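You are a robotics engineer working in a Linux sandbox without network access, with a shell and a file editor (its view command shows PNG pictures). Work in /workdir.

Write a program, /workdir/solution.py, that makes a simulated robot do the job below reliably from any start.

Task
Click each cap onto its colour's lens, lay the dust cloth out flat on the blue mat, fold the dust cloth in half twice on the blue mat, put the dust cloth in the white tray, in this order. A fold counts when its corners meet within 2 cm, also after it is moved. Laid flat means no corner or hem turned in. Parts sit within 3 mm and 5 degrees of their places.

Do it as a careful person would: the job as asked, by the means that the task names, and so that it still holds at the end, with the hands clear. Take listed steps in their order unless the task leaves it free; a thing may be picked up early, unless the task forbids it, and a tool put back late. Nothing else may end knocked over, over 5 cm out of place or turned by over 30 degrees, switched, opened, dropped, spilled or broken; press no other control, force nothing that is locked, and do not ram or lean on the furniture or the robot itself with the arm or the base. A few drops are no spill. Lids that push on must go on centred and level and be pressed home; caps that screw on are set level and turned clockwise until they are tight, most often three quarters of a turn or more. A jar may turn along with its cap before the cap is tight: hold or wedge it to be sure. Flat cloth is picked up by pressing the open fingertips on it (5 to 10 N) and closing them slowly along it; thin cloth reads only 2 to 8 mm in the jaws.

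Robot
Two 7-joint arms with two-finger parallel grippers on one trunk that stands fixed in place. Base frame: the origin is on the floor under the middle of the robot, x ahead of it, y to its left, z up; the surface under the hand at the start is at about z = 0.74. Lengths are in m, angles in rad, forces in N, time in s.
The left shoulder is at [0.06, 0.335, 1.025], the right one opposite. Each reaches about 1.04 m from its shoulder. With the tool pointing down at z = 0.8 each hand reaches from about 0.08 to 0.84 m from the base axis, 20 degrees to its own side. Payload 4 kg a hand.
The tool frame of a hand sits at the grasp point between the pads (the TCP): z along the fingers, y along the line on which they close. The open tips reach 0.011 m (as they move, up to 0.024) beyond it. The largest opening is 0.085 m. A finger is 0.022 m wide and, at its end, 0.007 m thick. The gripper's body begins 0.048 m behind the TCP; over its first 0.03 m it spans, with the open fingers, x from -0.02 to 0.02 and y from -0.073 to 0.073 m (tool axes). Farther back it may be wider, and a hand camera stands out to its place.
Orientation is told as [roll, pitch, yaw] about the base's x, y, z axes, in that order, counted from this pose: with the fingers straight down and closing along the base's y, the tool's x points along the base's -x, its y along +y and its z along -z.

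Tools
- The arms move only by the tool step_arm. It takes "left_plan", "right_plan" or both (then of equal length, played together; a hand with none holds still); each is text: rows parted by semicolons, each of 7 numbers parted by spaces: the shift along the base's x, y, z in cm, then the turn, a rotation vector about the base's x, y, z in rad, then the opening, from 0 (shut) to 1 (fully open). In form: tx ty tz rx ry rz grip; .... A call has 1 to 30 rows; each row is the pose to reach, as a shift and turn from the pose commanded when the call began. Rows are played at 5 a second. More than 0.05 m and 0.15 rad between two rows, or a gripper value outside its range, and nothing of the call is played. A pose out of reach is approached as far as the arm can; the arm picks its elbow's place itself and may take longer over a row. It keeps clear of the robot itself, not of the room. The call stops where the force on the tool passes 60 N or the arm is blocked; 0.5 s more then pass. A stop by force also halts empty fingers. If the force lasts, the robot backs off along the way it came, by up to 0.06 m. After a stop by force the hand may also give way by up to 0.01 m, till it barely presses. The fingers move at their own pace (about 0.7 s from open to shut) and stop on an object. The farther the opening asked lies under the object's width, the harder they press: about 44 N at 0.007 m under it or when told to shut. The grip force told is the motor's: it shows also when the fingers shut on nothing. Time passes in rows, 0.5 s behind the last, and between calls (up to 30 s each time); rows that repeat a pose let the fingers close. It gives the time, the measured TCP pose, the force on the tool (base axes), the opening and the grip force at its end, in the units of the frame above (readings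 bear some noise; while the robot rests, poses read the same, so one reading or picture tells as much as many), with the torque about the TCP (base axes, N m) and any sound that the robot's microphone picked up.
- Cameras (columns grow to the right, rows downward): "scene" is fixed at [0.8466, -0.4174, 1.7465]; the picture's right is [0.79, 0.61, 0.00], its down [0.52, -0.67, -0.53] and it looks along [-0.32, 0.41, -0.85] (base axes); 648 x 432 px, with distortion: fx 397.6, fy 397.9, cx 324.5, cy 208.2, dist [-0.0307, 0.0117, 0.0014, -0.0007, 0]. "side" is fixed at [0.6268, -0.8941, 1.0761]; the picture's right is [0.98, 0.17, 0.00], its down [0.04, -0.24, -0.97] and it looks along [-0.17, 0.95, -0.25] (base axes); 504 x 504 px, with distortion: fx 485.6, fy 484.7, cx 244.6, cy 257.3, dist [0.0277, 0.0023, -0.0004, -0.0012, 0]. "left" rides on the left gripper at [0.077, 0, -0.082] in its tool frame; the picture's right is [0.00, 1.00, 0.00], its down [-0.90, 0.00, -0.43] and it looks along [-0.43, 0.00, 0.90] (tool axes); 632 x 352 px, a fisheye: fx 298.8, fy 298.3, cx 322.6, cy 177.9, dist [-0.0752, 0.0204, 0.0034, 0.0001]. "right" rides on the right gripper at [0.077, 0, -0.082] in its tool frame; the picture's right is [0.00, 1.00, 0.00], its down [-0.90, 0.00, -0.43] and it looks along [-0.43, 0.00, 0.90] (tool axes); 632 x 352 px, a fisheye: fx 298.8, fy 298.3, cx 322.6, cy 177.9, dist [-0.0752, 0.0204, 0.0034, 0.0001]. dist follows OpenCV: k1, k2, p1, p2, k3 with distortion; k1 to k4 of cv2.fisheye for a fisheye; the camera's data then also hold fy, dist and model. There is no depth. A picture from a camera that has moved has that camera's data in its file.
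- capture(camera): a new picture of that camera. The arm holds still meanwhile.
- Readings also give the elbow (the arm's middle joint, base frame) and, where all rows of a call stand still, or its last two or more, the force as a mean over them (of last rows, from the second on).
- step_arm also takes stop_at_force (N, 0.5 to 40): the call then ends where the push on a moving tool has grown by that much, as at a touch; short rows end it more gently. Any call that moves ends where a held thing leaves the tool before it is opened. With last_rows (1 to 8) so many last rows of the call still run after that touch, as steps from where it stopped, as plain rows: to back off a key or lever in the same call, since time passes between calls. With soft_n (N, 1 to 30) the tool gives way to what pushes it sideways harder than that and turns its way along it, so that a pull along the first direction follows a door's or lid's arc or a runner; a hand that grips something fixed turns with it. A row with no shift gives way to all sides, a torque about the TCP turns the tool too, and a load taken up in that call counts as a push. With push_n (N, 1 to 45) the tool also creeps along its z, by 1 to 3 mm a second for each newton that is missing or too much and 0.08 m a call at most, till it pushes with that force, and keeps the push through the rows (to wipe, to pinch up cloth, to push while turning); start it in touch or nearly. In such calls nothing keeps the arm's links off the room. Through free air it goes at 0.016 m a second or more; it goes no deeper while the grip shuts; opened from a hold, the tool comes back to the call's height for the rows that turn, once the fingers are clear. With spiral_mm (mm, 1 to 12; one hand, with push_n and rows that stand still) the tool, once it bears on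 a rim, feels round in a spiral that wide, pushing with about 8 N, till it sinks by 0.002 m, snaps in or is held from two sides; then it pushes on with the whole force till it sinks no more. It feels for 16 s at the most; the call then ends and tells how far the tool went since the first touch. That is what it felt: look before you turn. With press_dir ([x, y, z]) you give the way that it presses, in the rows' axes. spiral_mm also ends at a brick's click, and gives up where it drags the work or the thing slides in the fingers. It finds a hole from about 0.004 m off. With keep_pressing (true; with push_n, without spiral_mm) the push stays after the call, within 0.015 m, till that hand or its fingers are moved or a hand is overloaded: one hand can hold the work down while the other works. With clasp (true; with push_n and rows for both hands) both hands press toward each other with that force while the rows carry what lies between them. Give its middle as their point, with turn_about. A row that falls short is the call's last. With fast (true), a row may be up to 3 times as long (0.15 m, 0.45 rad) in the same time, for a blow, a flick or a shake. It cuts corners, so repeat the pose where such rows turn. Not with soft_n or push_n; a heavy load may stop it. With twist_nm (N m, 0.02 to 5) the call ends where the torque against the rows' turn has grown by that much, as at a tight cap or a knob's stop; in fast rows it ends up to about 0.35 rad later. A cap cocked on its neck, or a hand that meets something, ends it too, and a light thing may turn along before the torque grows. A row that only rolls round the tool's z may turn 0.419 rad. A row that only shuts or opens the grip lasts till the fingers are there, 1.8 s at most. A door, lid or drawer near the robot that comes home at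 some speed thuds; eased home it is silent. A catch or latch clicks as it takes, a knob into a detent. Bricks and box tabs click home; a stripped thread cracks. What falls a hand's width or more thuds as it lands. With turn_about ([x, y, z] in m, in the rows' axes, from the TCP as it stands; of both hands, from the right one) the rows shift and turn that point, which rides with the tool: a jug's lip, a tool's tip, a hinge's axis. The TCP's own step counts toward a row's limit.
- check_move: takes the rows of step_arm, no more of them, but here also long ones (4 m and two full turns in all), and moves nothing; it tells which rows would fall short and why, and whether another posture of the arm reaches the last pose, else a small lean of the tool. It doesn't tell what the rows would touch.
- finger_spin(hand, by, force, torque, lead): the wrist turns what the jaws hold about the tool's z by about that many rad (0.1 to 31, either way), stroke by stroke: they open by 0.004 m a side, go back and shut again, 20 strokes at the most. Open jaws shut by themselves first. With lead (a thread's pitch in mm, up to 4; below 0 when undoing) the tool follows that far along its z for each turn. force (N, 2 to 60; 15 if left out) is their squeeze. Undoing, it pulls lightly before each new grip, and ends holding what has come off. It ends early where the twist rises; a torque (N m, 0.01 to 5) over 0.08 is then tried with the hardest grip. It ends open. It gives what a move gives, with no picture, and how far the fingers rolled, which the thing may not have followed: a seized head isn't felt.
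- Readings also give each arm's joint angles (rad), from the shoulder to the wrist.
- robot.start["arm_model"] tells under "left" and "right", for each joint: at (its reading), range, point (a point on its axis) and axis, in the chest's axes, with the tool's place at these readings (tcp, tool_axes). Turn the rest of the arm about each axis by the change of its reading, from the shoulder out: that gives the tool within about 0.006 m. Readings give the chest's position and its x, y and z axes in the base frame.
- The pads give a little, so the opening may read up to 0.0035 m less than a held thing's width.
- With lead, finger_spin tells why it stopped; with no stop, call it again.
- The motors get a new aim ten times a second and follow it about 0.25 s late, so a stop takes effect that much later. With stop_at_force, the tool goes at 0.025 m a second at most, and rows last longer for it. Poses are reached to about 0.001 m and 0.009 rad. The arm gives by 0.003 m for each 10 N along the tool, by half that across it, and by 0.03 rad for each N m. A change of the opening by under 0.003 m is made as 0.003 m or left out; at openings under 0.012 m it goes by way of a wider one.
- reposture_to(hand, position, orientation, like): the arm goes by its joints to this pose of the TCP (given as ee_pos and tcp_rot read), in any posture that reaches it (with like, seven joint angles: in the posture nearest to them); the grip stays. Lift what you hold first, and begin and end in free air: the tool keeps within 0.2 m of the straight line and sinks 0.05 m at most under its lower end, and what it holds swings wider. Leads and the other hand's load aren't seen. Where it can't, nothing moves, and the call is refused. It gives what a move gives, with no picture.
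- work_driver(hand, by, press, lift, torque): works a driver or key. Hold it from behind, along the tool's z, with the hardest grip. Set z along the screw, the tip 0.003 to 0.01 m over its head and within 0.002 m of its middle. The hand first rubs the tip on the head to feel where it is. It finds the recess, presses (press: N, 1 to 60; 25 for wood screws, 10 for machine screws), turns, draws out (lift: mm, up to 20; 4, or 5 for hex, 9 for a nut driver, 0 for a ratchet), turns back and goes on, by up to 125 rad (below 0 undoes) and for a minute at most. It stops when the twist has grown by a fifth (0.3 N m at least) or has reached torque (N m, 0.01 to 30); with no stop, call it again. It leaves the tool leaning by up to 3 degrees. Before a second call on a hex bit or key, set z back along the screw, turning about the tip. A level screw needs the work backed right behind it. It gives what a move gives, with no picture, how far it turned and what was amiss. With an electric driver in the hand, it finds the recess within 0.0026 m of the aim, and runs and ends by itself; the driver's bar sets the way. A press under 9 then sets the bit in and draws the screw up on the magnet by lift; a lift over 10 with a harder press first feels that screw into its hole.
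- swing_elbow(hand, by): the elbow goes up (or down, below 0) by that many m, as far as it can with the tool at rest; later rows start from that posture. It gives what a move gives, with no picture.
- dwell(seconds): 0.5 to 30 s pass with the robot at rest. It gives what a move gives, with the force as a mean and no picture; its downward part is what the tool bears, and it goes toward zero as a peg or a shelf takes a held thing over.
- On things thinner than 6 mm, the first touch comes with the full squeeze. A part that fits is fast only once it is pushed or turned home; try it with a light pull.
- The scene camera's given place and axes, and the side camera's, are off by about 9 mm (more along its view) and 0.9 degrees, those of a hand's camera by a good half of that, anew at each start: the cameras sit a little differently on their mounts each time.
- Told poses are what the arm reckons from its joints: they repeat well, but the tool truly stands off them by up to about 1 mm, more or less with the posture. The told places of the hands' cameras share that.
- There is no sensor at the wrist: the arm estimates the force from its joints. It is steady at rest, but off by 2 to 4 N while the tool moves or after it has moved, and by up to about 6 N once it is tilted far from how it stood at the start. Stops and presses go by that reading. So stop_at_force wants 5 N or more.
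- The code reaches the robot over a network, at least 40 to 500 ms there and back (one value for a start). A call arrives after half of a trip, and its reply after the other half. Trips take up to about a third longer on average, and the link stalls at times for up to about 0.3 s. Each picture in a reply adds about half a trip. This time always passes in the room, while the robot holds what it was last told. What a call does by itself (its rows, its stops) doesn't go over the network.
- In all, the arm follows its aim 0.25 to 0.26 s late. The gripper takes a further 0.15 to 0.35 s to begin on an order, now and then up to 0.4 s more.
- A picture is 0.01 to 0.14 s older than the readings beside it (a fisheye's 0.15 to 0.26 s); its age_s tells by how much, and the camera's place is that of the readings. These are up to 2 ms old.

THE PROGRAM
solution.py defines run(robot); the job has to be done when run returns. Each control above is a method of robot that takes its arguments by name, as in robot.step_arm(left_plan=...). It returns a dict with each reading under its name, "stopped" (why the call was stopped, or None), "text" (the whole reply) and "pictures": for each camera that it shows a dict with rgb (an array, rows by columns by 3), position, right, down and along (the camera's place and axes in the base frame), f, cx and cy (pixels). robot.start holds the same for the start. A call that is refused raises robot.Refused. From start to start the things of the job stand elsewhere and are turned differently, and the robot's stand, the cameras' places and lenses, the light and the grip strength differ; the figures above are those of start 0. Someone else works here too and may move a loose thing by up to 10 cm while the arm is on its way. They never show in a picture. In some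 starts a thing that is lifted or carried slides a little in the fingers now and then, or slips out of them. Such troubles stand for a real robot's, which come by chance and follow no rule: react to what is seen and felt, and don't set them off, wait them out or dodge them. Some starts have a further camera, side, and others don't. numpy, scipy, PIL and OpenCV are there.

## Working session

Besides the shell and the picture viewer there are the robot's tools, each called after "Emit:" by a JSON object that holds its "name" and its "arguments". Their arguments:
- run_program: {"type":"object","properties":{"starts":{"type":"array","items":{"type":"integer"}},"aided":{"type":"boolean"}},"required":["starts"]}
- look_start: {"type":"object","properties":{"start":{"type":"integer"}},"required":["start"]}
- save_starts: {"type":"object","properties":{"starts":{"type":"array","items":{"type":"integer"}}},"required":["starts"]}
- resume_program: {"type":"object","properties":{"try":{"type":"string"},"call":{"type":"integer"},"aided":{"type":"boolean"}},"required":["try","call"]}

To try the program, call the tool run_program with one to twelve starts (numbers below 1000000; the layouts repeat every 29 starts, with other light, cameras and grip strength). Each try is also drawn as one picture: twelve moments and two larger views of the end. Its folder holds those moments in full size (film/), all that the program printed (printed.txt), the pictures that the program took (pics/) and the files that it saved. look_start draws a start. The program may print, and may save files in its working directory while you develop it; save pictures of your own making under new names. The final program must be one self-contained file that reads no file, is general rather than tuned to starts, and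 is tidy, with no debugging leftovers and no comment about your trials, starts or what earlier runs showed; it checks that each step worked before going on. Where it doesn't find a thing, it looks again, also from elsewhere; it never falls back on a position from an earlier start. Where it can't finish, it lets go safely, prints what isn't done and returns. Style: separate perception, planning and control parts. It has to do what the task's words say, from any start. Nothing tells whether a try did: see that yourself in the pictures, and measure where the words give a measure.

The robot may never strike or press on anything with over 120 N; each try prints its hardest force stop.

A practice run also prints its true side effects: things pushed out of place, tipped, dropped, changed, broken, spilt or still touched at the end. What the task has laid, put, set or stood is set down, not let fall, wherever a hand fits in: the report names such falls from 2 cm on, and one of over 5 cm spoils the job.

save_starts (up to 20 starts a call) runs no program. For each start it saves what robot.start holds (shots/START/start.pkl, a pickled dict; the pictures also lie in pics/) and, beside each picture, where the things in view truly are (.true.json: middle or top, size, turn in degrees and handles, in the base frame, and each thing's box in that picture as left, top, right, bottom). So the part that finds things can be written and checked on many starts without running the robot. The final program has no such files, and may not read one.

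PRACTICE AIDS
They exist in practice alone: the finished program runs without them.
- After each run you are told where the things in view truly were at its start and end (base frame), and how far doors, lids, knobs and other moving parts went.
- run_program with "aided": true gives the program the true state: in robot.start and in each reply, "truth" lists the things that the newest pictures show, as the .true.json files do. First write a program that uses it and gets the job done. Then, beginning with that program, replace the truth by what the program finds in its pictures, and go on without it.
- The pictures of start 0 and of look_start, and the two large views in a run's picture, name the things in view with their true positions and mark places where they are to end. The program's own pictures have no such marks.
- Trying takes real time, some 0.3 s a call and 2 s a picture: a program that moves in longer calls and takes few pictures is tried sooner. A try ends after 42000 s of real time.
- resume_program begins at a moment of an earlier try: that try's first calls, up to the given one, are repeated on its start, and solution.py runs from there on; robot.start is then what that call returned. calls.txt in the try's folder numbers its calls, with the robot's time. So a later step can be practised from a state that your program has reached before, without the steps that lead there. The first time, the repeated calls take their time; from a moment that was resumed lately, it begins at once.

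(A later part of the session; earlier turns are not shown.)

Emit:
{"name": "run_program", "arguments": {"starts": [35,1082,1088,1089,1090,1091,1092,1093,1094,1095,1096,1097]}}

```text
start 35: the program ran to its end; ended at 480 s after 255 calls; force stops 0; side effects: none; picture: runs/214_start35/film.png
truly, at the start (base frame, m): purple lens cap middle [0.639, -0.476, 0.746], turned -38.0 degrees; red lens cap middle [0.642, -0.535, 0.746], turned 106.0 degrees; yellow lens cap middle [0.476, -0.527, 0.746], turned -172.0 degrees; green lens cap middle [0.753, -0.498, 0.746], turned -91.0 degrees; blue lens cap middle [0.537, -0.498, 0.746], turned -89.0 degrees; dust cloth middle [0.678, -0.07, 0.751], its own corners [[0.54, -0.264, 0.743], [0.694, -0.205, 0.743], [0.821, 0.115, 0.762], [0.683, 0.057, 0.743]], 39% lying open; blue mat top [0.675, -0.11, 0.742], turned -90.0 degrees; white tray top [0.72, 0.288, 0.744], turned -89.0 degrees; chamber cover middle [0.58, -0.67, 0.757], turned -90.0 degrees
truly, at the end (base frame, m): purple lens cap middle [0.503, -0.42, 0.776], turned -31.0 degrees; red lens cap middle [0.555, -0.42, 0.782], turned 83.0 degrees; yellow lens cap middle [0.611, -0.42, 0.79], turned -173.0 degrees; green lens cap middle [0.67, -0.42, 0.778], turned -86.0 degrees; blue lens cap middle [0.733, -0.42, 0.786], turned -67.0 degrees; dust cloth middle [0.719, 0.291, 0.75], its own corners [[0.612, 0.341, 0.747], [0.613, 0.346, 0.75], [0.614, 0.341, 0.753], [0.613, 0.341, 0.745]], 26% lying open; blue mat top [0.675, -0.11, 0.742], turned -90.0 degrees; white tray top [0.72, 0.288, 0.744], turned -89.0 degrees; white tray middle [0.72, 0.288, 0.755], turned -89.0 degrees; chamber cover middle [0.58, -0.67, 0.757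], turned -90.0 degrees; scrap tray middle [0.72, -0.67, 0.751], turned -90.0 degrees
Done: the lenses are capped and the folded cloth is in the tray.

start 1082: the program ran to its end; ended at 400 s after 248 calls; force stops 0; side effects: none; picture: runs/214_start1082/film.png
truly, at the start (base frame, m): purple lens cap middle [0.485, -0.581, 0.746], turned -110.0 degrees; red lens cap middle [0.679, -0.479, 0.746], turned 103.0 degrees; yellow lens cap middle [0.658, -0.418, 0.746], turned -49.0 degrees; green lens cap middle [0.75, -0.443, 0.746], turned 30.0 degrees; blue lens cap middle [0.543, -0.479, 0.746], turned -11.0 degrees; dust cloth middle [0.638, -0.034, 0.751], its own corners [[0.515, -0.236, 0.743], [0.662, -0.167, 0.743], [0.77, 0.16, 0.762], [0.636, 0.094, 0.743]], 39% lying open; blue mat top [0.675, -0.06, 0.742], turned -90.0 degrees; white tray top [0.581, 0.329, 0.744], turned -91.0 degrees; chamber cover middle [0.58, -0.62, 0.757], turned -90.0 degrees; white tray middle [0.581, 0.329, 0.755], turned -91.0 degrees
truly, at the end (base frame, m): purple lens cap middle [0.503, -0.37, 0.777], turned -128.0 degrees; red lens cap middle [0.555, -0.37, 0.782], turned 91.0 degrees; yellow lens cap middle [0.611, -0.37, 0.79], turned -37.0 degrees; green lens cap middle [0.67, -0.37, 0.778], turned 24.0 degrees; blue lens cap middle [0.733, -0.37, 0.786], turned 92.0 degrees; dust cloth middle [0.574, 0.328, 0.748], its own corners [[0.475, 0.395, 0.746], [0.476, 0.398, 0.749], [0.477, 0.39, 0.752], [0.479, 0.395, 0.745]], 27% lying open; blue mat top [0.675, -0.06, 0.742], turned -90.0 degrees; white tray top [0.581, 0.329, 0.744], turned -91.0 degrees; white tray middle [0.581, 0.329, 0.755], turned -91.0 degrees; chamber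 cover middle [0.58, -0.62, 0.757], turned -90.0 degrees; scrap tray middle [0.72, -0.62, 0.751], turned -90.0 degrees
Done: the lenses are capped and the folded cloth is in the tray.

start 1088: the program ran to its end; ended at 441 s after 265 calls; force stops 0; side effects: none; picture: runs/214_start1088/film.png
truly, at the start (base frame, m): purple lens cap middle [0.767, -0.327, 0.746], turned -67.0 degrees; red lens cap middle [0.717, -0.381, 0.746], turned 104.0 degrees; yellow lens cap middle [0.521, -0.349, 0.746], turned 33.0 degrees; green lens cap middle [0.631, -0.349, 0.746], turned -150.0 degrees; blue lens cap middle [0.485, -0.419, 0.746], turned 28.0 degrees; dust cloth middle [0.71, 0.036, 0.751], its own corners [[0.611, -0.18, 0.743], [0.752, -0.093, 0.743], [0.816, 0.244, 0.763], [0.692, 0.162, 0.743]], 39% lying open; blue mat top [0.675, 0.04, 0.742], turned -90.0 degrees; white tray top [0.623, 0.428, 0.744], turned -96.0 degrees; chamber cover middle [0.58, -0.52, 0.757], turned -90.0 degrees; scrap tray middle [0.72, -0.52, 0.751], turned -90.0 degrees; microscope leaflet middle [0.901, -0.44, 0.873], turned 90.0 degrees
truly, at the end (base frame, m): purple lens cap middle [0.503, -0.27, 0.776], turned -44.0 degrees; red lens cap middle [0.555, -0.27, 0.782], turned 125.0 degrees; yellow lens cap middle [0.611, -0.27, 0.79], turned 51.0 degrees; green lens cap middle [0.67, -0.27, 0.778], turned -133.0 degrees; blue lens cap middle [0.733, -0.27, 0.786], turned 98.0 degrees; dust cloth middle [0.616, 0.427, 0.748], its own corners [[0.522, 0.498, 0.745], [0.522, 0.502, 0.748], [0.524, 0.495, 0.752], [0.527, 0.5, 0.745]], 28% lying open; blue mat top [0.675, 0.04, 0.742], turned -90.0 degrees; white tray top [0.623, 0.428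, 0.744], turned -96.0 degrees; chamber cover middle [0.58, -0.52, 0.757], turned -90.0 degrees; white tray middle [0.623, 0.428, 0.755], turned -96.0 degrees; scrap tray middle [0.72, -0.52, 0.751], turned -90.0 degrees
Done: the lenses are capped and the folded cloth is in the tray.

start 1089: the program ran to its end; ended at 397 s after 255 calls; force stops 0; side effects: none; picture: runs/214_start1089/film.png
truly, at the start (base frame, m): purple lens cap middle [0.706, -0.499, 0.746], turned -89.0 degrees; red lens cap middle [0.452, -0.415, 0.746], turned -119.0 degrees; yellow lens cap middle [0.492, -0.471, 0.746], turned -95.0 degrees; green lens cap middle [0.705, -0.439, 0.746], turned -173.0 degrees; blue lens cap middle [0.552, -0.482, 0.746], turned 83.0 degrees; dust cloth middle [0.701, -0.036, 0.751], its own corners [[0.581, -0.241, 0.743], [0.729, -0.167, 0.743], [0.83, 0.16, 0.762], [0.697, 0.092, 0.743]], 38% lying open; blue mat top [0.675, -0.06, 0.742], turned -90.0 degrees; white tray top [0.58, 0.315, 0.744], turned -90.0 degrees; chamber cover middle [0.58, -0.62, 0.757], turned -90.0 degrees; scrap tray middle [0.72, -0.62, 0.751], turned -90.0 degrees
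truly, at the end (base frame, m): purple lens cap middle [0.503, -0.37, 0.776], turned -66.0 degrees; red lens cap middle [0.555, -0.37, 0.782], turned -148.0 degrees; yellow lens cap middle [0.611, -0.37, 0.79], turned -80.0 degrees; green lens cap middle [0.67, -0.37, 0.778], turned -167.0 degrees; blue lens cap middle [0.733, -0.37, 0.786], turned 164.0 degrees; dust cloth middle [0.573, 0.302, 0.748], its own corners [[0.472, 0.366, 0.746], [0.473, 0.368, 0.751], [0.476, 0.361, 0.752], [0.478, 0.367, 0.745]], 26% lying open; blue mat top [0.675, -0.06, 0.742], turned -90.0 degrees; white tray top [0.58, 0.315, 0.744], turned -90.0 degrees; white tray middle [0.58, 0.315, 0.755], turned -90.0 degrees; chamber cover middle [0.58, -0.62, 0.757], turned -90.0 degrees; scrap tray middle [0.72, -0.62, 0.751], turned -90.0 degrees
Done: the lenses are capped and the folded cloth is in the tray.

start 1090: the program ran to its end; ended at 468 s after 255 calls; force stops 0; side effects: none; picture: runs/214_start1090/film.png
truly, at the start (base frame, m): purple lens cap middle [0.741, -0.307, 0.746], turned -53.0 degrees; red lens cap middle [0.626, -0.312, 0.746], turned -160.0 degrees; yellow lens cap middle [0.471, -0.359, 0.746], turned -129.0 degrees; green lens cap middle [0.684, -0.345, 0.746], turned -88.0 degrees; blue lens cap middle [0.558, -0.326, 0.746], turned -156.0 degrees; dust cloth middle [0.643, 0.06, 0.751], its own corners [[0.528, -0.148, 0.743], [0.673, -0.072, 0.743], [0.766, 0.26, 0.762], [0.635, 0.188, 0.743]], 38% lying open; blue mat top [0.675, 0.09, 0.742], turned -90.0 degrees; white tray top [0.649, 0.485, 0.744], turned -91.0 degrees; chamber cover middle [0.58, -0.47, 0.757], turned -90.0 degrees; scrap tray middle [0.72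, -0.47, 0.751], turned -90.0 degrees; microscope leaflet middle [0.901, -0.39, 0.873], turned 90.0 degrees
truly, at the end (base frame, m): purple lens cap middle [0.503, -0.22, 0.776], turned -30.0 degrees; red lens cap middle [0.555, -0.22, 0.782], turned -132.0 degrees; yellow lens cap middle [0.611, -0.22, 0.79], turned -147.0 degrees; green lens cap middle [0.67, -0.22, 0.778], turned -93.0 degrees; blue lens cap middle [0.733, -0.22, 0.786], turned -58.0 degrees; dust cloth middle [0.647, 0.484, 0.748], its own corners [[0.546, 0.551, 0.746], [0.548, 0.552, 0.75], [0.55, 0.544, 0.752], [0.552, 0.55, 0.745]], 26% lying open; blue mat top [0.675, 0.09, 0.742], turned -90.0 degrees; white tray top [0.649, 0.485, 0.744], turned -91.0 degrees; chamber cover middle [0.58, -0.47, 0.757], turned -90.0 degrees; white tray middle [0.649, 0.485, 0.755], turned -91.0 degrees; scrap tray middle [0.72, -0.47, 0.751], turned -90.0 degrees
Done: the lenses are capped and the folded cloth is in the tray.

start 1091: the program ran to its end; ended at 570 s after 338 calls; force stops 0; side effects: none; picture: runs/214_start1091/film.png
truly, at the start (base frame, m): purple lens cap middle [0.727, -0.337, 0.746], turned -113.0 degrees; red lens cap middle [0.519, -0.385, 0.746], turned -164.0 degrees; yellow lens cap middle [0.534, -0.296, 0.746], turned -81.0 degrees; green lens cap middle [0.755, -0.277, 0.746], turned -100.0 degrees; blue lens cap middle [0.658, -0.305, 0.746], turned -133.0 degrees; dust cloth middle [0.684, 0.084, 0.751], its own corners [[0.506, -0.074, 0.743], [0.669, -0.048, 0.743], [0.872, 0.226, 0.765], [0.718, 0.208, 0.743]], 39% lying open; blue mat top [0.675, 0.09, 0.742], turned -90.0 degrees; white tray top [0.613, 0.477, 0.744],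 turned -92.0 degrees; chamber cover middle [0.58, -0.47, 0.757], turned -90.0 degrees
truly, at the end (base frame, m): purple lens cap middle [0.503, -0.22, 0.776], turned -75.0 degrees; red lens cap middle [0.555, -0.22, 0.782], turned -141.0 degrees; yellow lens cap middle [0.611, -0.22, 0.79], turned -63.0 degrees; green lens cap middle [0.67, -0.22, 0.778], turned -100.0 degrees; blue lens cap middle [0.733, -0.22, 0.786], turned -110.0 degrees; dust cloth middle [0.605, 0.48, 0.75], its own corners [[0.503, 0.546, 0.746], [0.504, 0.545, 0.749], [0.506, 0.539, 0.751], [0.511, 0.542, 0.745]], 27% lying open; blue mat top [0.675, 0.09, 0.742], turned -90.0 degrees; white tray top [0.613, 0.477, 0.744], turned -92.0 degrees; chamber cover middle [0.58, -0.47, 0.757], turned -90.0 degrees; white tray middle [0.613, 0.477, 0.755], turned -92.0 degrees; scrap tray middle [0.72, -0.47, 0.751], turned -90.0 degrees
purple cap: it has slid in the fingers
red cap: it was not between the fingers
cloth: the fingers missed the middle of an edge
Done: the lenses are capped and the folded cloth is in the tray.

start 1092: the program ran to its end; ended at 412 s after 267 calls; force stops 0; side effects: none; picture: runs/214_start1092/film.png
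truly, at the start (base frame, m): purple lens cap middle [0.697, -0.362, 0.746], turned -93.0 degrees; red lens cap middle [0.475, -0.321, 0.746], turned 180.0 degrees; yellow lens cap middle [0.464, -0.442, 0.746], turned -165.0 degrees; green lens cap middle [0.627, -0.381, 0.746], turned 180.0 degrees; blue lens cap middle [0.546, -0.368, 0.746], turned -74.0 degrees; dust cloth middle [0.65, 0.018, 0.751], its own corners [[0.575, -0.207, 0.743], [0.704, -0.106, 0.743], [0.732, 0.238, 0.761], [0.619, 0.142, 0.743]], 38% lying open; blue mat top [0.675, 0.04, 0.742], turned -90.0 degrees; white tray top [0.661, 0.414, 0.744], turned -90.0 degrees; chamber cover middle [0.58, -0.52, 0.757], turned -90.0 degrees
truly, at the end (base frame, m): purple lens cap middle [0.503, -0.27, 0.776], turned -112.0 degrees; red lens cap middle [0.555, -0.27, 0.782], turned -174.0 degrees; yellow lens cap middle [0.611, -0.27, 0.79], turned -178.0 degrees; green lens cap middle [0.67, -0.27, 0.778], turned 180.0 degrees; blue lens cap middle [0.733, -0.27, 0.786], turned -28.0 degrees; dust cloth middle [0.656, 0.411, 0.749], its own corners [[0.557, 0.473, 0.746], [0.553, 0.472, 0.752], [0.554, 0.467, 0.753], [0.555, 0.47, 0.745]], 27% lying open; blue mat top [0.675, 0.04, 0.742], turned -90.0 degrees; white tray top [0.661, 0.414, 0.744], turned -90.0 degrees; chamber cover middle [0.58, -0.52, 0.757], turned -90.0 degrees; white tray middle [0.661, 0.414, 0.755], turned -90.0 degrees; scrap tray middle [0.72, -0.52, 0.751], turned -90.0 degrees
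blue cap: it was not between the fingers
Done: the lenses are capped and the folded cloth is in the tray.

start 1093: the program ran to its end; ended at 422 s after 257 calls; force stops 0; side effects: none; picture: runs/214_start1093/film.png
truly, at the start (base frame, m): purple lens cap middle [0.679, -0.394, 0.746], turned -60.0 degrees; red lens cap middle [0.584, -0.353, 0.746], turned -91.0 degrees; yellow lens cap middle [0.474, -0.479, 0.746], turned 30.0 degrees; green lens cap middle [0.746, -0.381, 0.746], turned 132.0 degrees; blue lens cap middle [0.493, -0.363, 0.746], turned -162.0 degrees; dust cloth middle [0.616, 0.021, 0.751], its own corners [[0.486, -0.178, 0.743], [0.635, -0.114, 0.743], [0.755, 0.211, 0.76], [0.618, 0.148, 0.743]], 39% lying open; blue mat top [0.675, 0.04, 0.742], turned -90.0 degrees; white tray top [0.613, 0.445, 0.744], turned -89.0 degrees; chamber cover middle [0.58, -0.52, 0.757], turned -90.0 degrees
truly, at the end (base frame, m): purple lens cap middle [0.503, -0.27, 0.776], turned -67.0 degrees; red lens cap middle [0.555, -0.27, 0.782], turned -79.0 degrees; yellow lens cap middle [0.611, -0.27, 0.79], turned 19.0 degrees; green lens cap middle [0.67, -0.27, 0.778], turned 155.0 degrees; blue lens cap middle [0.733, -0.27, 0.786], turned -99.0 degrees; dust cloth middle [0.607, 0.438, 0.75], its own corners [[0.504, 0.497, 0.747], [0.497, 0.492, 0.749], [0.504, 0.494, 0.751], [0.506, 0.491, 0.745]], 26% lying open; blue mat top [0.675, 0.04, 0.742], turned -90.0 degrees; white tray top [0.613, 0.445, 0.744], turned -89.0 degrees; chamber cover middle [0.58, -0.52, 0.757], turned -90.0 degrees; white tray middle [0.613, 0.445, 0.755], turned -89.0 degrees; scrap tray middle [0.72, -0.52, 0.751], turned -90.0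 degrees
Done: the lenses are capped and the folded cloth is in the tray.

start 1094: the program ran to its end; ended at 496 s after 289 calls; force stops 0; side effects: none; picture: runs/214_start1094/film.png
truly, at the start (base frame, m): purple lens cap middle [0.69, -0.371, 0.746], turned 178.0 degrees; red lens cap middle [0.614, -0.418, 0.746], turned 17.0 degrees; yellow lens cap middle [0.455, -0.388, 0.746], turned -31.0 degrees; green lens cap middle [0.677, -0.439, 0.746], turned -78.0 degrees; blue lens cap middle [0.513, -0.452, 0.746], turned -177.0 degrees; dust cloth middle [0.7, -0.01, 0.751], its own corners [[0.552, -0.195, 0.743], [0.706, -0.146, 0.743], [0.856, 0.166, 0.761], [0.714, 0.117, 0.743]], 39% lying open; blue mat top [0.675, -0.01, 0.742], turned -90.0 degrees; white tray top [0.629, 0.379, 0.744], turned -88.0 degrees; chamber cover middle [0.58, -0.57, 0.757], turned -90.0 degrees; scrap tray middle [0.72, -0.57, 0.751], turned -90.0 degrees
truly, at the end (base frame, m): purple lens cap middle [0.503, -0.32, 0.776], turned -176.0 degrees; red lens cap middle [0.555, -0.32, 0.782], turned 41.0 degrees; yellow lens cap middle [0.611, -0.32, 0.79], turned -3.0 degrees; green lens cap middle [0.67, -0.32, 0.778], turned -60.0 degrees; blue lens cap middle [0.733, -0.32, 0.786], turned -77.0 degrees; dust cloth middle [0.625, 0.375, 0.749], its own corners [[0.518, 0.427, 0.746], [0.518, 0.433, 0.749], [0.522, 0.427, 0.751], [0.522, 0.427, 0.745]], 27% lying open; blue mat top [0.675, -0.01, 0.742], turned -90.0 degrees; white tray top [0.629, 0.379, 0.744], turned -88.0 degrees; white tray middle [0.629, 0.379, 0.755], turned -88.0 degrees; chamber cover middle [0.58, -0.57, 0.757], turned -90.0 degrees; scrap tray middle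 [0.72, -0.57, 0.751], turned -90.0 degrees
blue cap: it has slid in the fingers
Done: the lenses are capped and the folded cloth is in the tray.

start 1095: the program ran to its end; ended at 521 s after 288 calls; force stops 0; side effects: none; picture: runs/214_start1095/film.png
truly, at the start (base frame, m): purple lens cap middle [0.686, -0.349, 0.746], turned -92.0 degrees; red lens cap middle [0.636, -0.276, 0.746], turned 179.0 degrees; yellow lens cap middle [0.502, -0.295, 0.746], turned 2.0 degrees; green lens cap middle [0.758, -0.297, 0.746], turned -171.0 degrees; blue lens cap middle [0.577, -0.314, 0.746], turned 171.0 degrees; dust cloth middle [0.655, 0.071, 0.751], its own corners [[0.531, -0.133, 0.743], [0.678, -0.063, 0.743], [0.788, 0.265, 0.762], [0.653, 0.198, 0.743]], 39% lying open; blue mat top [0.675, 0.09, 0.742], turned -90.0 degrees; white tray top [0.582, 0.48, 0.744], turned -90.0 degrees; chamber cover middle [0.58, -0.47, 0.757], turned -90.0 degrees; white tray middle [0.582, 0.48, 0.755], turned -90.0 degrees
truly, at the end (base frame, m): purple lens cap middle [0.503, -0.22, 0.776], turned -121.0 degrees; red lens cap middle [0.555, -0.22, 0.782], turned -176.0 degrees; yellow lens cap middle [0.611, -0.22, 0.79], turned 20.0 degrees; green lens cap middle [0.67, -0.22, 0.778], turned -164.0 degrees; blue lens cap middle [0.733, -0.22, 0.786], turned -22.0 degrees; dust cloth middle [0.577, 0.479, 0.75], its own corners [[0.479, 0.541, 0.746], [0.482, 0.542, 0.749], [0.471, 0.534, 0.749], [0.476, 0.539, 0.745]], 27% lying open; blue mat top [0.675, 0.09, 0.742], turned -90.0 degrees; white tray top [0.582, 0.48, 0.744], turned -90.0 degrees; chamber cover middle [0.58, -0.47, 0.757], turned -90.0 degrees; white tray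 middle [0.582, 0.48, 0.755], turned -90.0 degrees; scrap tray middle [0.72, -0.47, 0.751], turned -90.0 degrees
blue cap: it has slid in the fingers
Done: the lenses are capped and the folded cloth is in the tray.

start 1096: the program ran to its end; ended at 484 s after 271 calls; force stops 0; side effects: none; picture: runs/214_start1096/film.png
truly, at the start (base frame, m): purple lens cap middle [0.77, -0.499, 0.746], turned 80.0 degrees; red lens cap middle [0.753, -0.433, 0.746], turned 13.0 degrees; yellow lens cap middle [0.481, -0.471, 0.746], turned -97.0 degrees; green lens cap middle [0.671, -0.453, 0.746], turned 61.0 degrees; blue lens cap middle [0.569, -0.453, 0.746], turned -61.0 degrees; dust cloth middle [0.667, -0.033, 0.751], its own corners [[0.587, -0.256, 0.743], [0.718, -0.159, 0.743], [0.754, 0.185, 0.762], [0.638, 0.092, 0.743]], 38% lying open; blue mat top [0.675, -0.06, 0.742], turned -90.0 degrees; white tray top [0.698, 0.343, 0.744], turned -88.0 degrees; chamber cover middle [0.58, -0.62, 0.757], turned -90.0 degrees; scrap tray middle [0.72, -0.62, 0.751], turned -90.0 degrees
truly, at the end (base frame, m): purple lens cap middle [0.503, -0.37, 0.776], turned 89.0 degrees; red lens cap middle [0.555, -0.37, 0.782], turned 15.0 degrees; yellow lens cap middle [0.611, -0.37, 0.79], turned -87.0 degrees; green lens cap middle [0.67, -0.37, 0.778], turned 48.0 degrees; blue lens cap middle [0.733, -0.37, 0.786], turned 20.0 degrees; dust cloth middle [0.692, 0.339, 0.749], its own corners [[0.591, 0.399, 0.745], [0.59, 0.406, 0.751], [0.592, 0.399, 0.752], [0.6, 0.402, 0.745]], 27% lying open; blue mat top [0.675, -0.06, 0.742], turned -90.0 degrees; white tray top [0.698, 0.343, 0.744], turned -88.0 degrees; white tray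 middle [0.698, 0.343, 0.755], turned -88.0 degrees; chamber cover middle [0.58, -0.62, 0.757], turned -90.0 degrees; scrap tray middle [0.72, -0.62, 0.751], turned -90.0 degrees
Done: the lenses are capped and the folded cloth is in the tray.

start 1097: the program ran to its end; ended at 439 s after 247 calls; force stops 0; side effects: none; picture: runs/214_start1097/film.png
truly, at the start (base frame, m): purple lens cap middle [0.737, -0.281, 0.746], turned 178.0 degrees; red lens cap middle [0.675, -0.32, 0.746], turned 43.0 degrees; yellow lens cap middle [0.489, -0.391, 0.746], turned 9.0 degrees; green lens cap middle [0.75, -0.342, 0.746], turned 60.0 degrees; blue lens cap middle [0.565, -0.327, 0.746], turned 80.0 degrees; dust cloth middle [0.715, 0.074, 0.751], its own corners [[0.553, -0.098, 0.743], [0.712, -0.061, 0.743], [0.885, 0.237, 0.761], [0.74, 0.2, 0.743]], 39% lying open; blue mat top [0.675, 0.09, 0.742], turned -90.0 degrees; white tray top [0.649, 0.489, 0.744], turned -89.0 degrees; chamber cover middle [0.58, -0.47, 0.757], turned -90.0 degrees; scrap tray middle [0.72, -0.47, 0.751], turned -90.0 degrees
truly, at the end (base frame, m): purple lens cap middle [0.503, -0.22, 0.776], turned 172.0 degrees; red lens cap middle [0.555, -0.22, 0.782], turned 20.0 degrees; yellow lens cap middle [0.611, -0.22, 0.79], turned 3.0 degrees; green lens cap middle [0.67, -0.22, 0.778], turned 83.0 degrees; blue lens cap middle [0.733, -0.22, 0.786], turned 119.0 degrees; dust cloth middle [0.642, 0.488, 0.748], its own corners [[0.537, 0.548, 0.745], [0.538, 0.548, 0.75], [0.541, 0.54, 0.752], [0.546, 0.551, 0.745]], 26% lying open; blue mat top [0.675, 0.09, 0.742], turned -90.0 degrees; white tray top [0.649, 0.489, 0.744], turned -89.0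 degrees; chamber cover middle [0.58, -0.47, 0.757], turned -90.0 degrees; white tray middle [0.649, 0.489, 0.755], turned -89.0 degrees; scrap tray middle [0.72, -0.47, 0.751], turned -90.0 degrees
Done: the lenses are capped and the folded cloth is in the tray.
```

```bash
cd /workdir && ls runs/214_start1082 && python3 - <<'Q'
import numpy as np, itertools
C={35:[[0.612,0.341,0.747],[0.613,0.346,0.75],[0.614,0.341,0.753],[0.613,0.341,0.745]],
1082:[[0.475,0.395,0.746],[0.476,0.398,0.749],[0.477,0.39,0.752],[0.479,0.395,0.745]],
1088:[[0.522,0.498,0.745],[0.522,0.502,0.748],[0.524,0.495,0.752],[0.527,0.5,0.745]],
1089:[[0.472,0.366,0.746],[0.473,0.368,0.751],[0.476,0.361,0.752],[0.478,0.367,0.745]],
1090:[[0.546,0.551,0.746],[0.548,0.552,0.75],[0.55,0.544,0.752],[0.552,0.55,0.745]],
1091:[[0.503,0.546,0.746],[0.504,0.545,0.749],[0.506,0.539,0.751],[0.511,0.542,0.745]],
1092:[[0.557,0.473,0.746],[0.553,0.472,0.752],[0.554,0.467,0.753],[0.555,0.47,0.745]],
1093:[[0.504,0.497,0.747],[0.497,0.492,0.749],[0.504,0.494,0.751],[0.506,0.491,0.745]],
1094:[[0.518,0.427,0.746],[0.518,0.433,0.749],[0.522,0.427,0.751],[0.522,0.427,0.745]],
1095:[[0.479,0.541,0.746],[0.482,0.542,0.749],[0.471,0.534,0.749],[0.476,0.539,0.745]],
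1096:[[0.591,0.399,0.745],[0.59,0.406,0.751],[0.592,0.399,0.752],[0.6,0.402,0.745]],
1097:[[0.537,0.548,0.745],[0.538,0.548,0.75],[0.541,0.54,0.752],[0.546,0.551,0.745]]}
for k,c in C.items():
    c=np.array(c); print(k, round(1000*max(np.linalg.norm(a-b) for a,b in itertools.combinations(c,2)),1))
Q
```

```text
calls.txt
film
film.png
pics
printed.txt
solution.py
35 8.1
1082 8.8
1088 9.1
1089 9.4
1090 10.0
1091 9.1
1092 9.7
1093 9.9
1094 8.2
1095 13.6
1096 12.3
1097 14.0
```

View /workdir/runs/214_start1082/film.png

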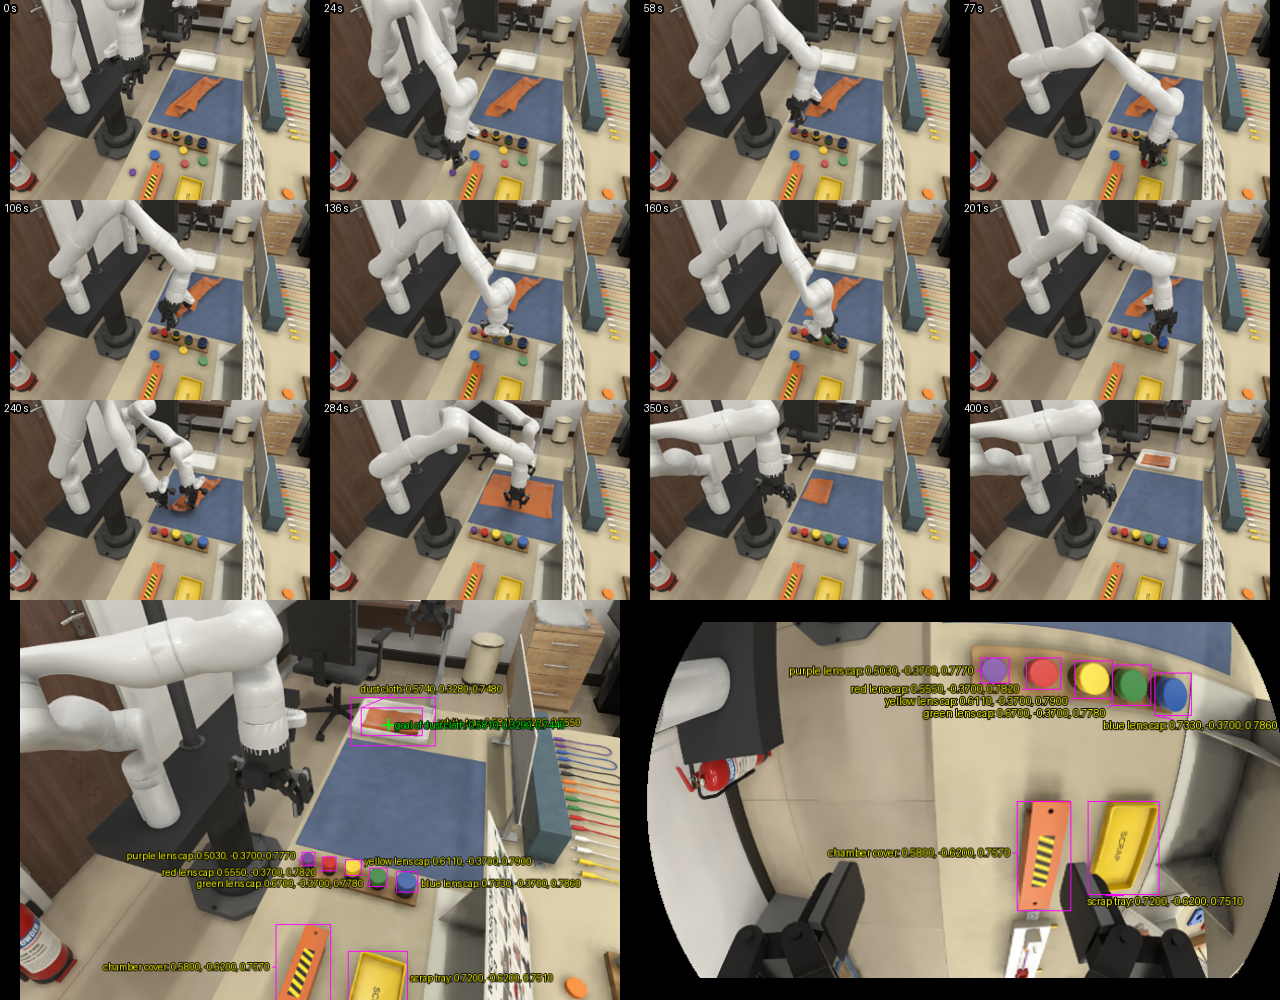

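```bash
cd /workdir && grep -n -i "click" solution.py | head -20; grep -c -i click runs/214_start*/calls.txt; head -c 1500 runs/214_start1082/calls.txt
```

```text
1498:        self.snaps += "snap" in heard or "click" in heard
runs/214_start1082/calls.txt:0
runs/214_start1088/calls.txt:0
runs/214_start1089/calls.txt:0
runs/214_start1090/calls.txt:0
runs/214_start1091/calls.txt:0
runs/214_start1092/calls.txt:0
runs/214_start1093/calls.txt:0
runs/214_start1094/calls.txt:0
runs/214_start1095/calls.txt:0
runs/214_start1096/calls.txt:0
runs/214_start1097/calls.txt:0
runs/214_start35/calls.txt:0
1 3.4 s step_arm
2 4.4 s dwell
3 4.5 s capture
4 4.6 s capture
5 7.6 s step_arm
6 8.6 s dwell
7 8.7 s capture
8 8.8 s capture
9 11.8 s step_arm
10 12.9 s dwell
11 12.9 s capture
12 13.0 s capture
13 15.6 s step_arm
14 16.7 s dwell
15 16.7 s capture
16 16.8 s capture
17 23.5 s step_arm
18 24.4 s step_arm
19 26.0 s step_arm
20 27.0 s dwell
21 27.1 s capture
22 29.0 s step_arm
23 30.1 s dwell
24 30.1 s capture
25 31.1 s step_arm
26 32.7 s step_arm
27 33.8 s dwell
28 33.8 s capture
29 34.6 s step_arm
30 52.4 s step_arm
31 54.2 s step_arm
32 55.1 s step_arm
33 55.8 s step_arm
34 56.6 s step_arm
35 57.7 s dwell
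36 57.7 s capture
37 59.1 s step_arm
38 60.3 s step_arm
39 61.9 s step_arm
40 64.4 s step_arm
41 65.2 s step_arm
42 65.9 s step_arm
43 67.1 s step_arm
44 68.2 s dwell
45 68.2 s capture
46 70.6 s step_arm
47 71.8 s step_arm
48 73.3 s step_arm
49 74.4 s dwell
50 74.4 s capture
51 76.6 s step_arm
52 77.6 s dwell
53 77.7 s capture
54 78.7 s step_arm
55 80.1 s step_arm
56 81.1 s dwell
57 81.2 s capture
58 82.2 s step_arm
59 99.9 s step_arm
60 102.5 s step_arm
61 103.3 s step_arm
62 104.0 s step_arm
63 104.8 s step_arm
64 105.9 s dwell
65 105.9 s capture
66 107.3 s step_arm
67 108.5 s step_arm
68 110.2 s step_arm
69 112.7 s step_arm
70 113.5 s step_arm
71 114.2 s step_arm
72 115.4 s step_arm
73 116.5 s dwell
74 116.5 s capture
75 120.6 s step_arm
76 121.5 s step_arm
77 123.0 s step_arm
78 124.1 s dwell
79 124.1 s capture
80 125.5 s step_arm
81 126.6 s dwell
82 126.6 s capture
83 1
```

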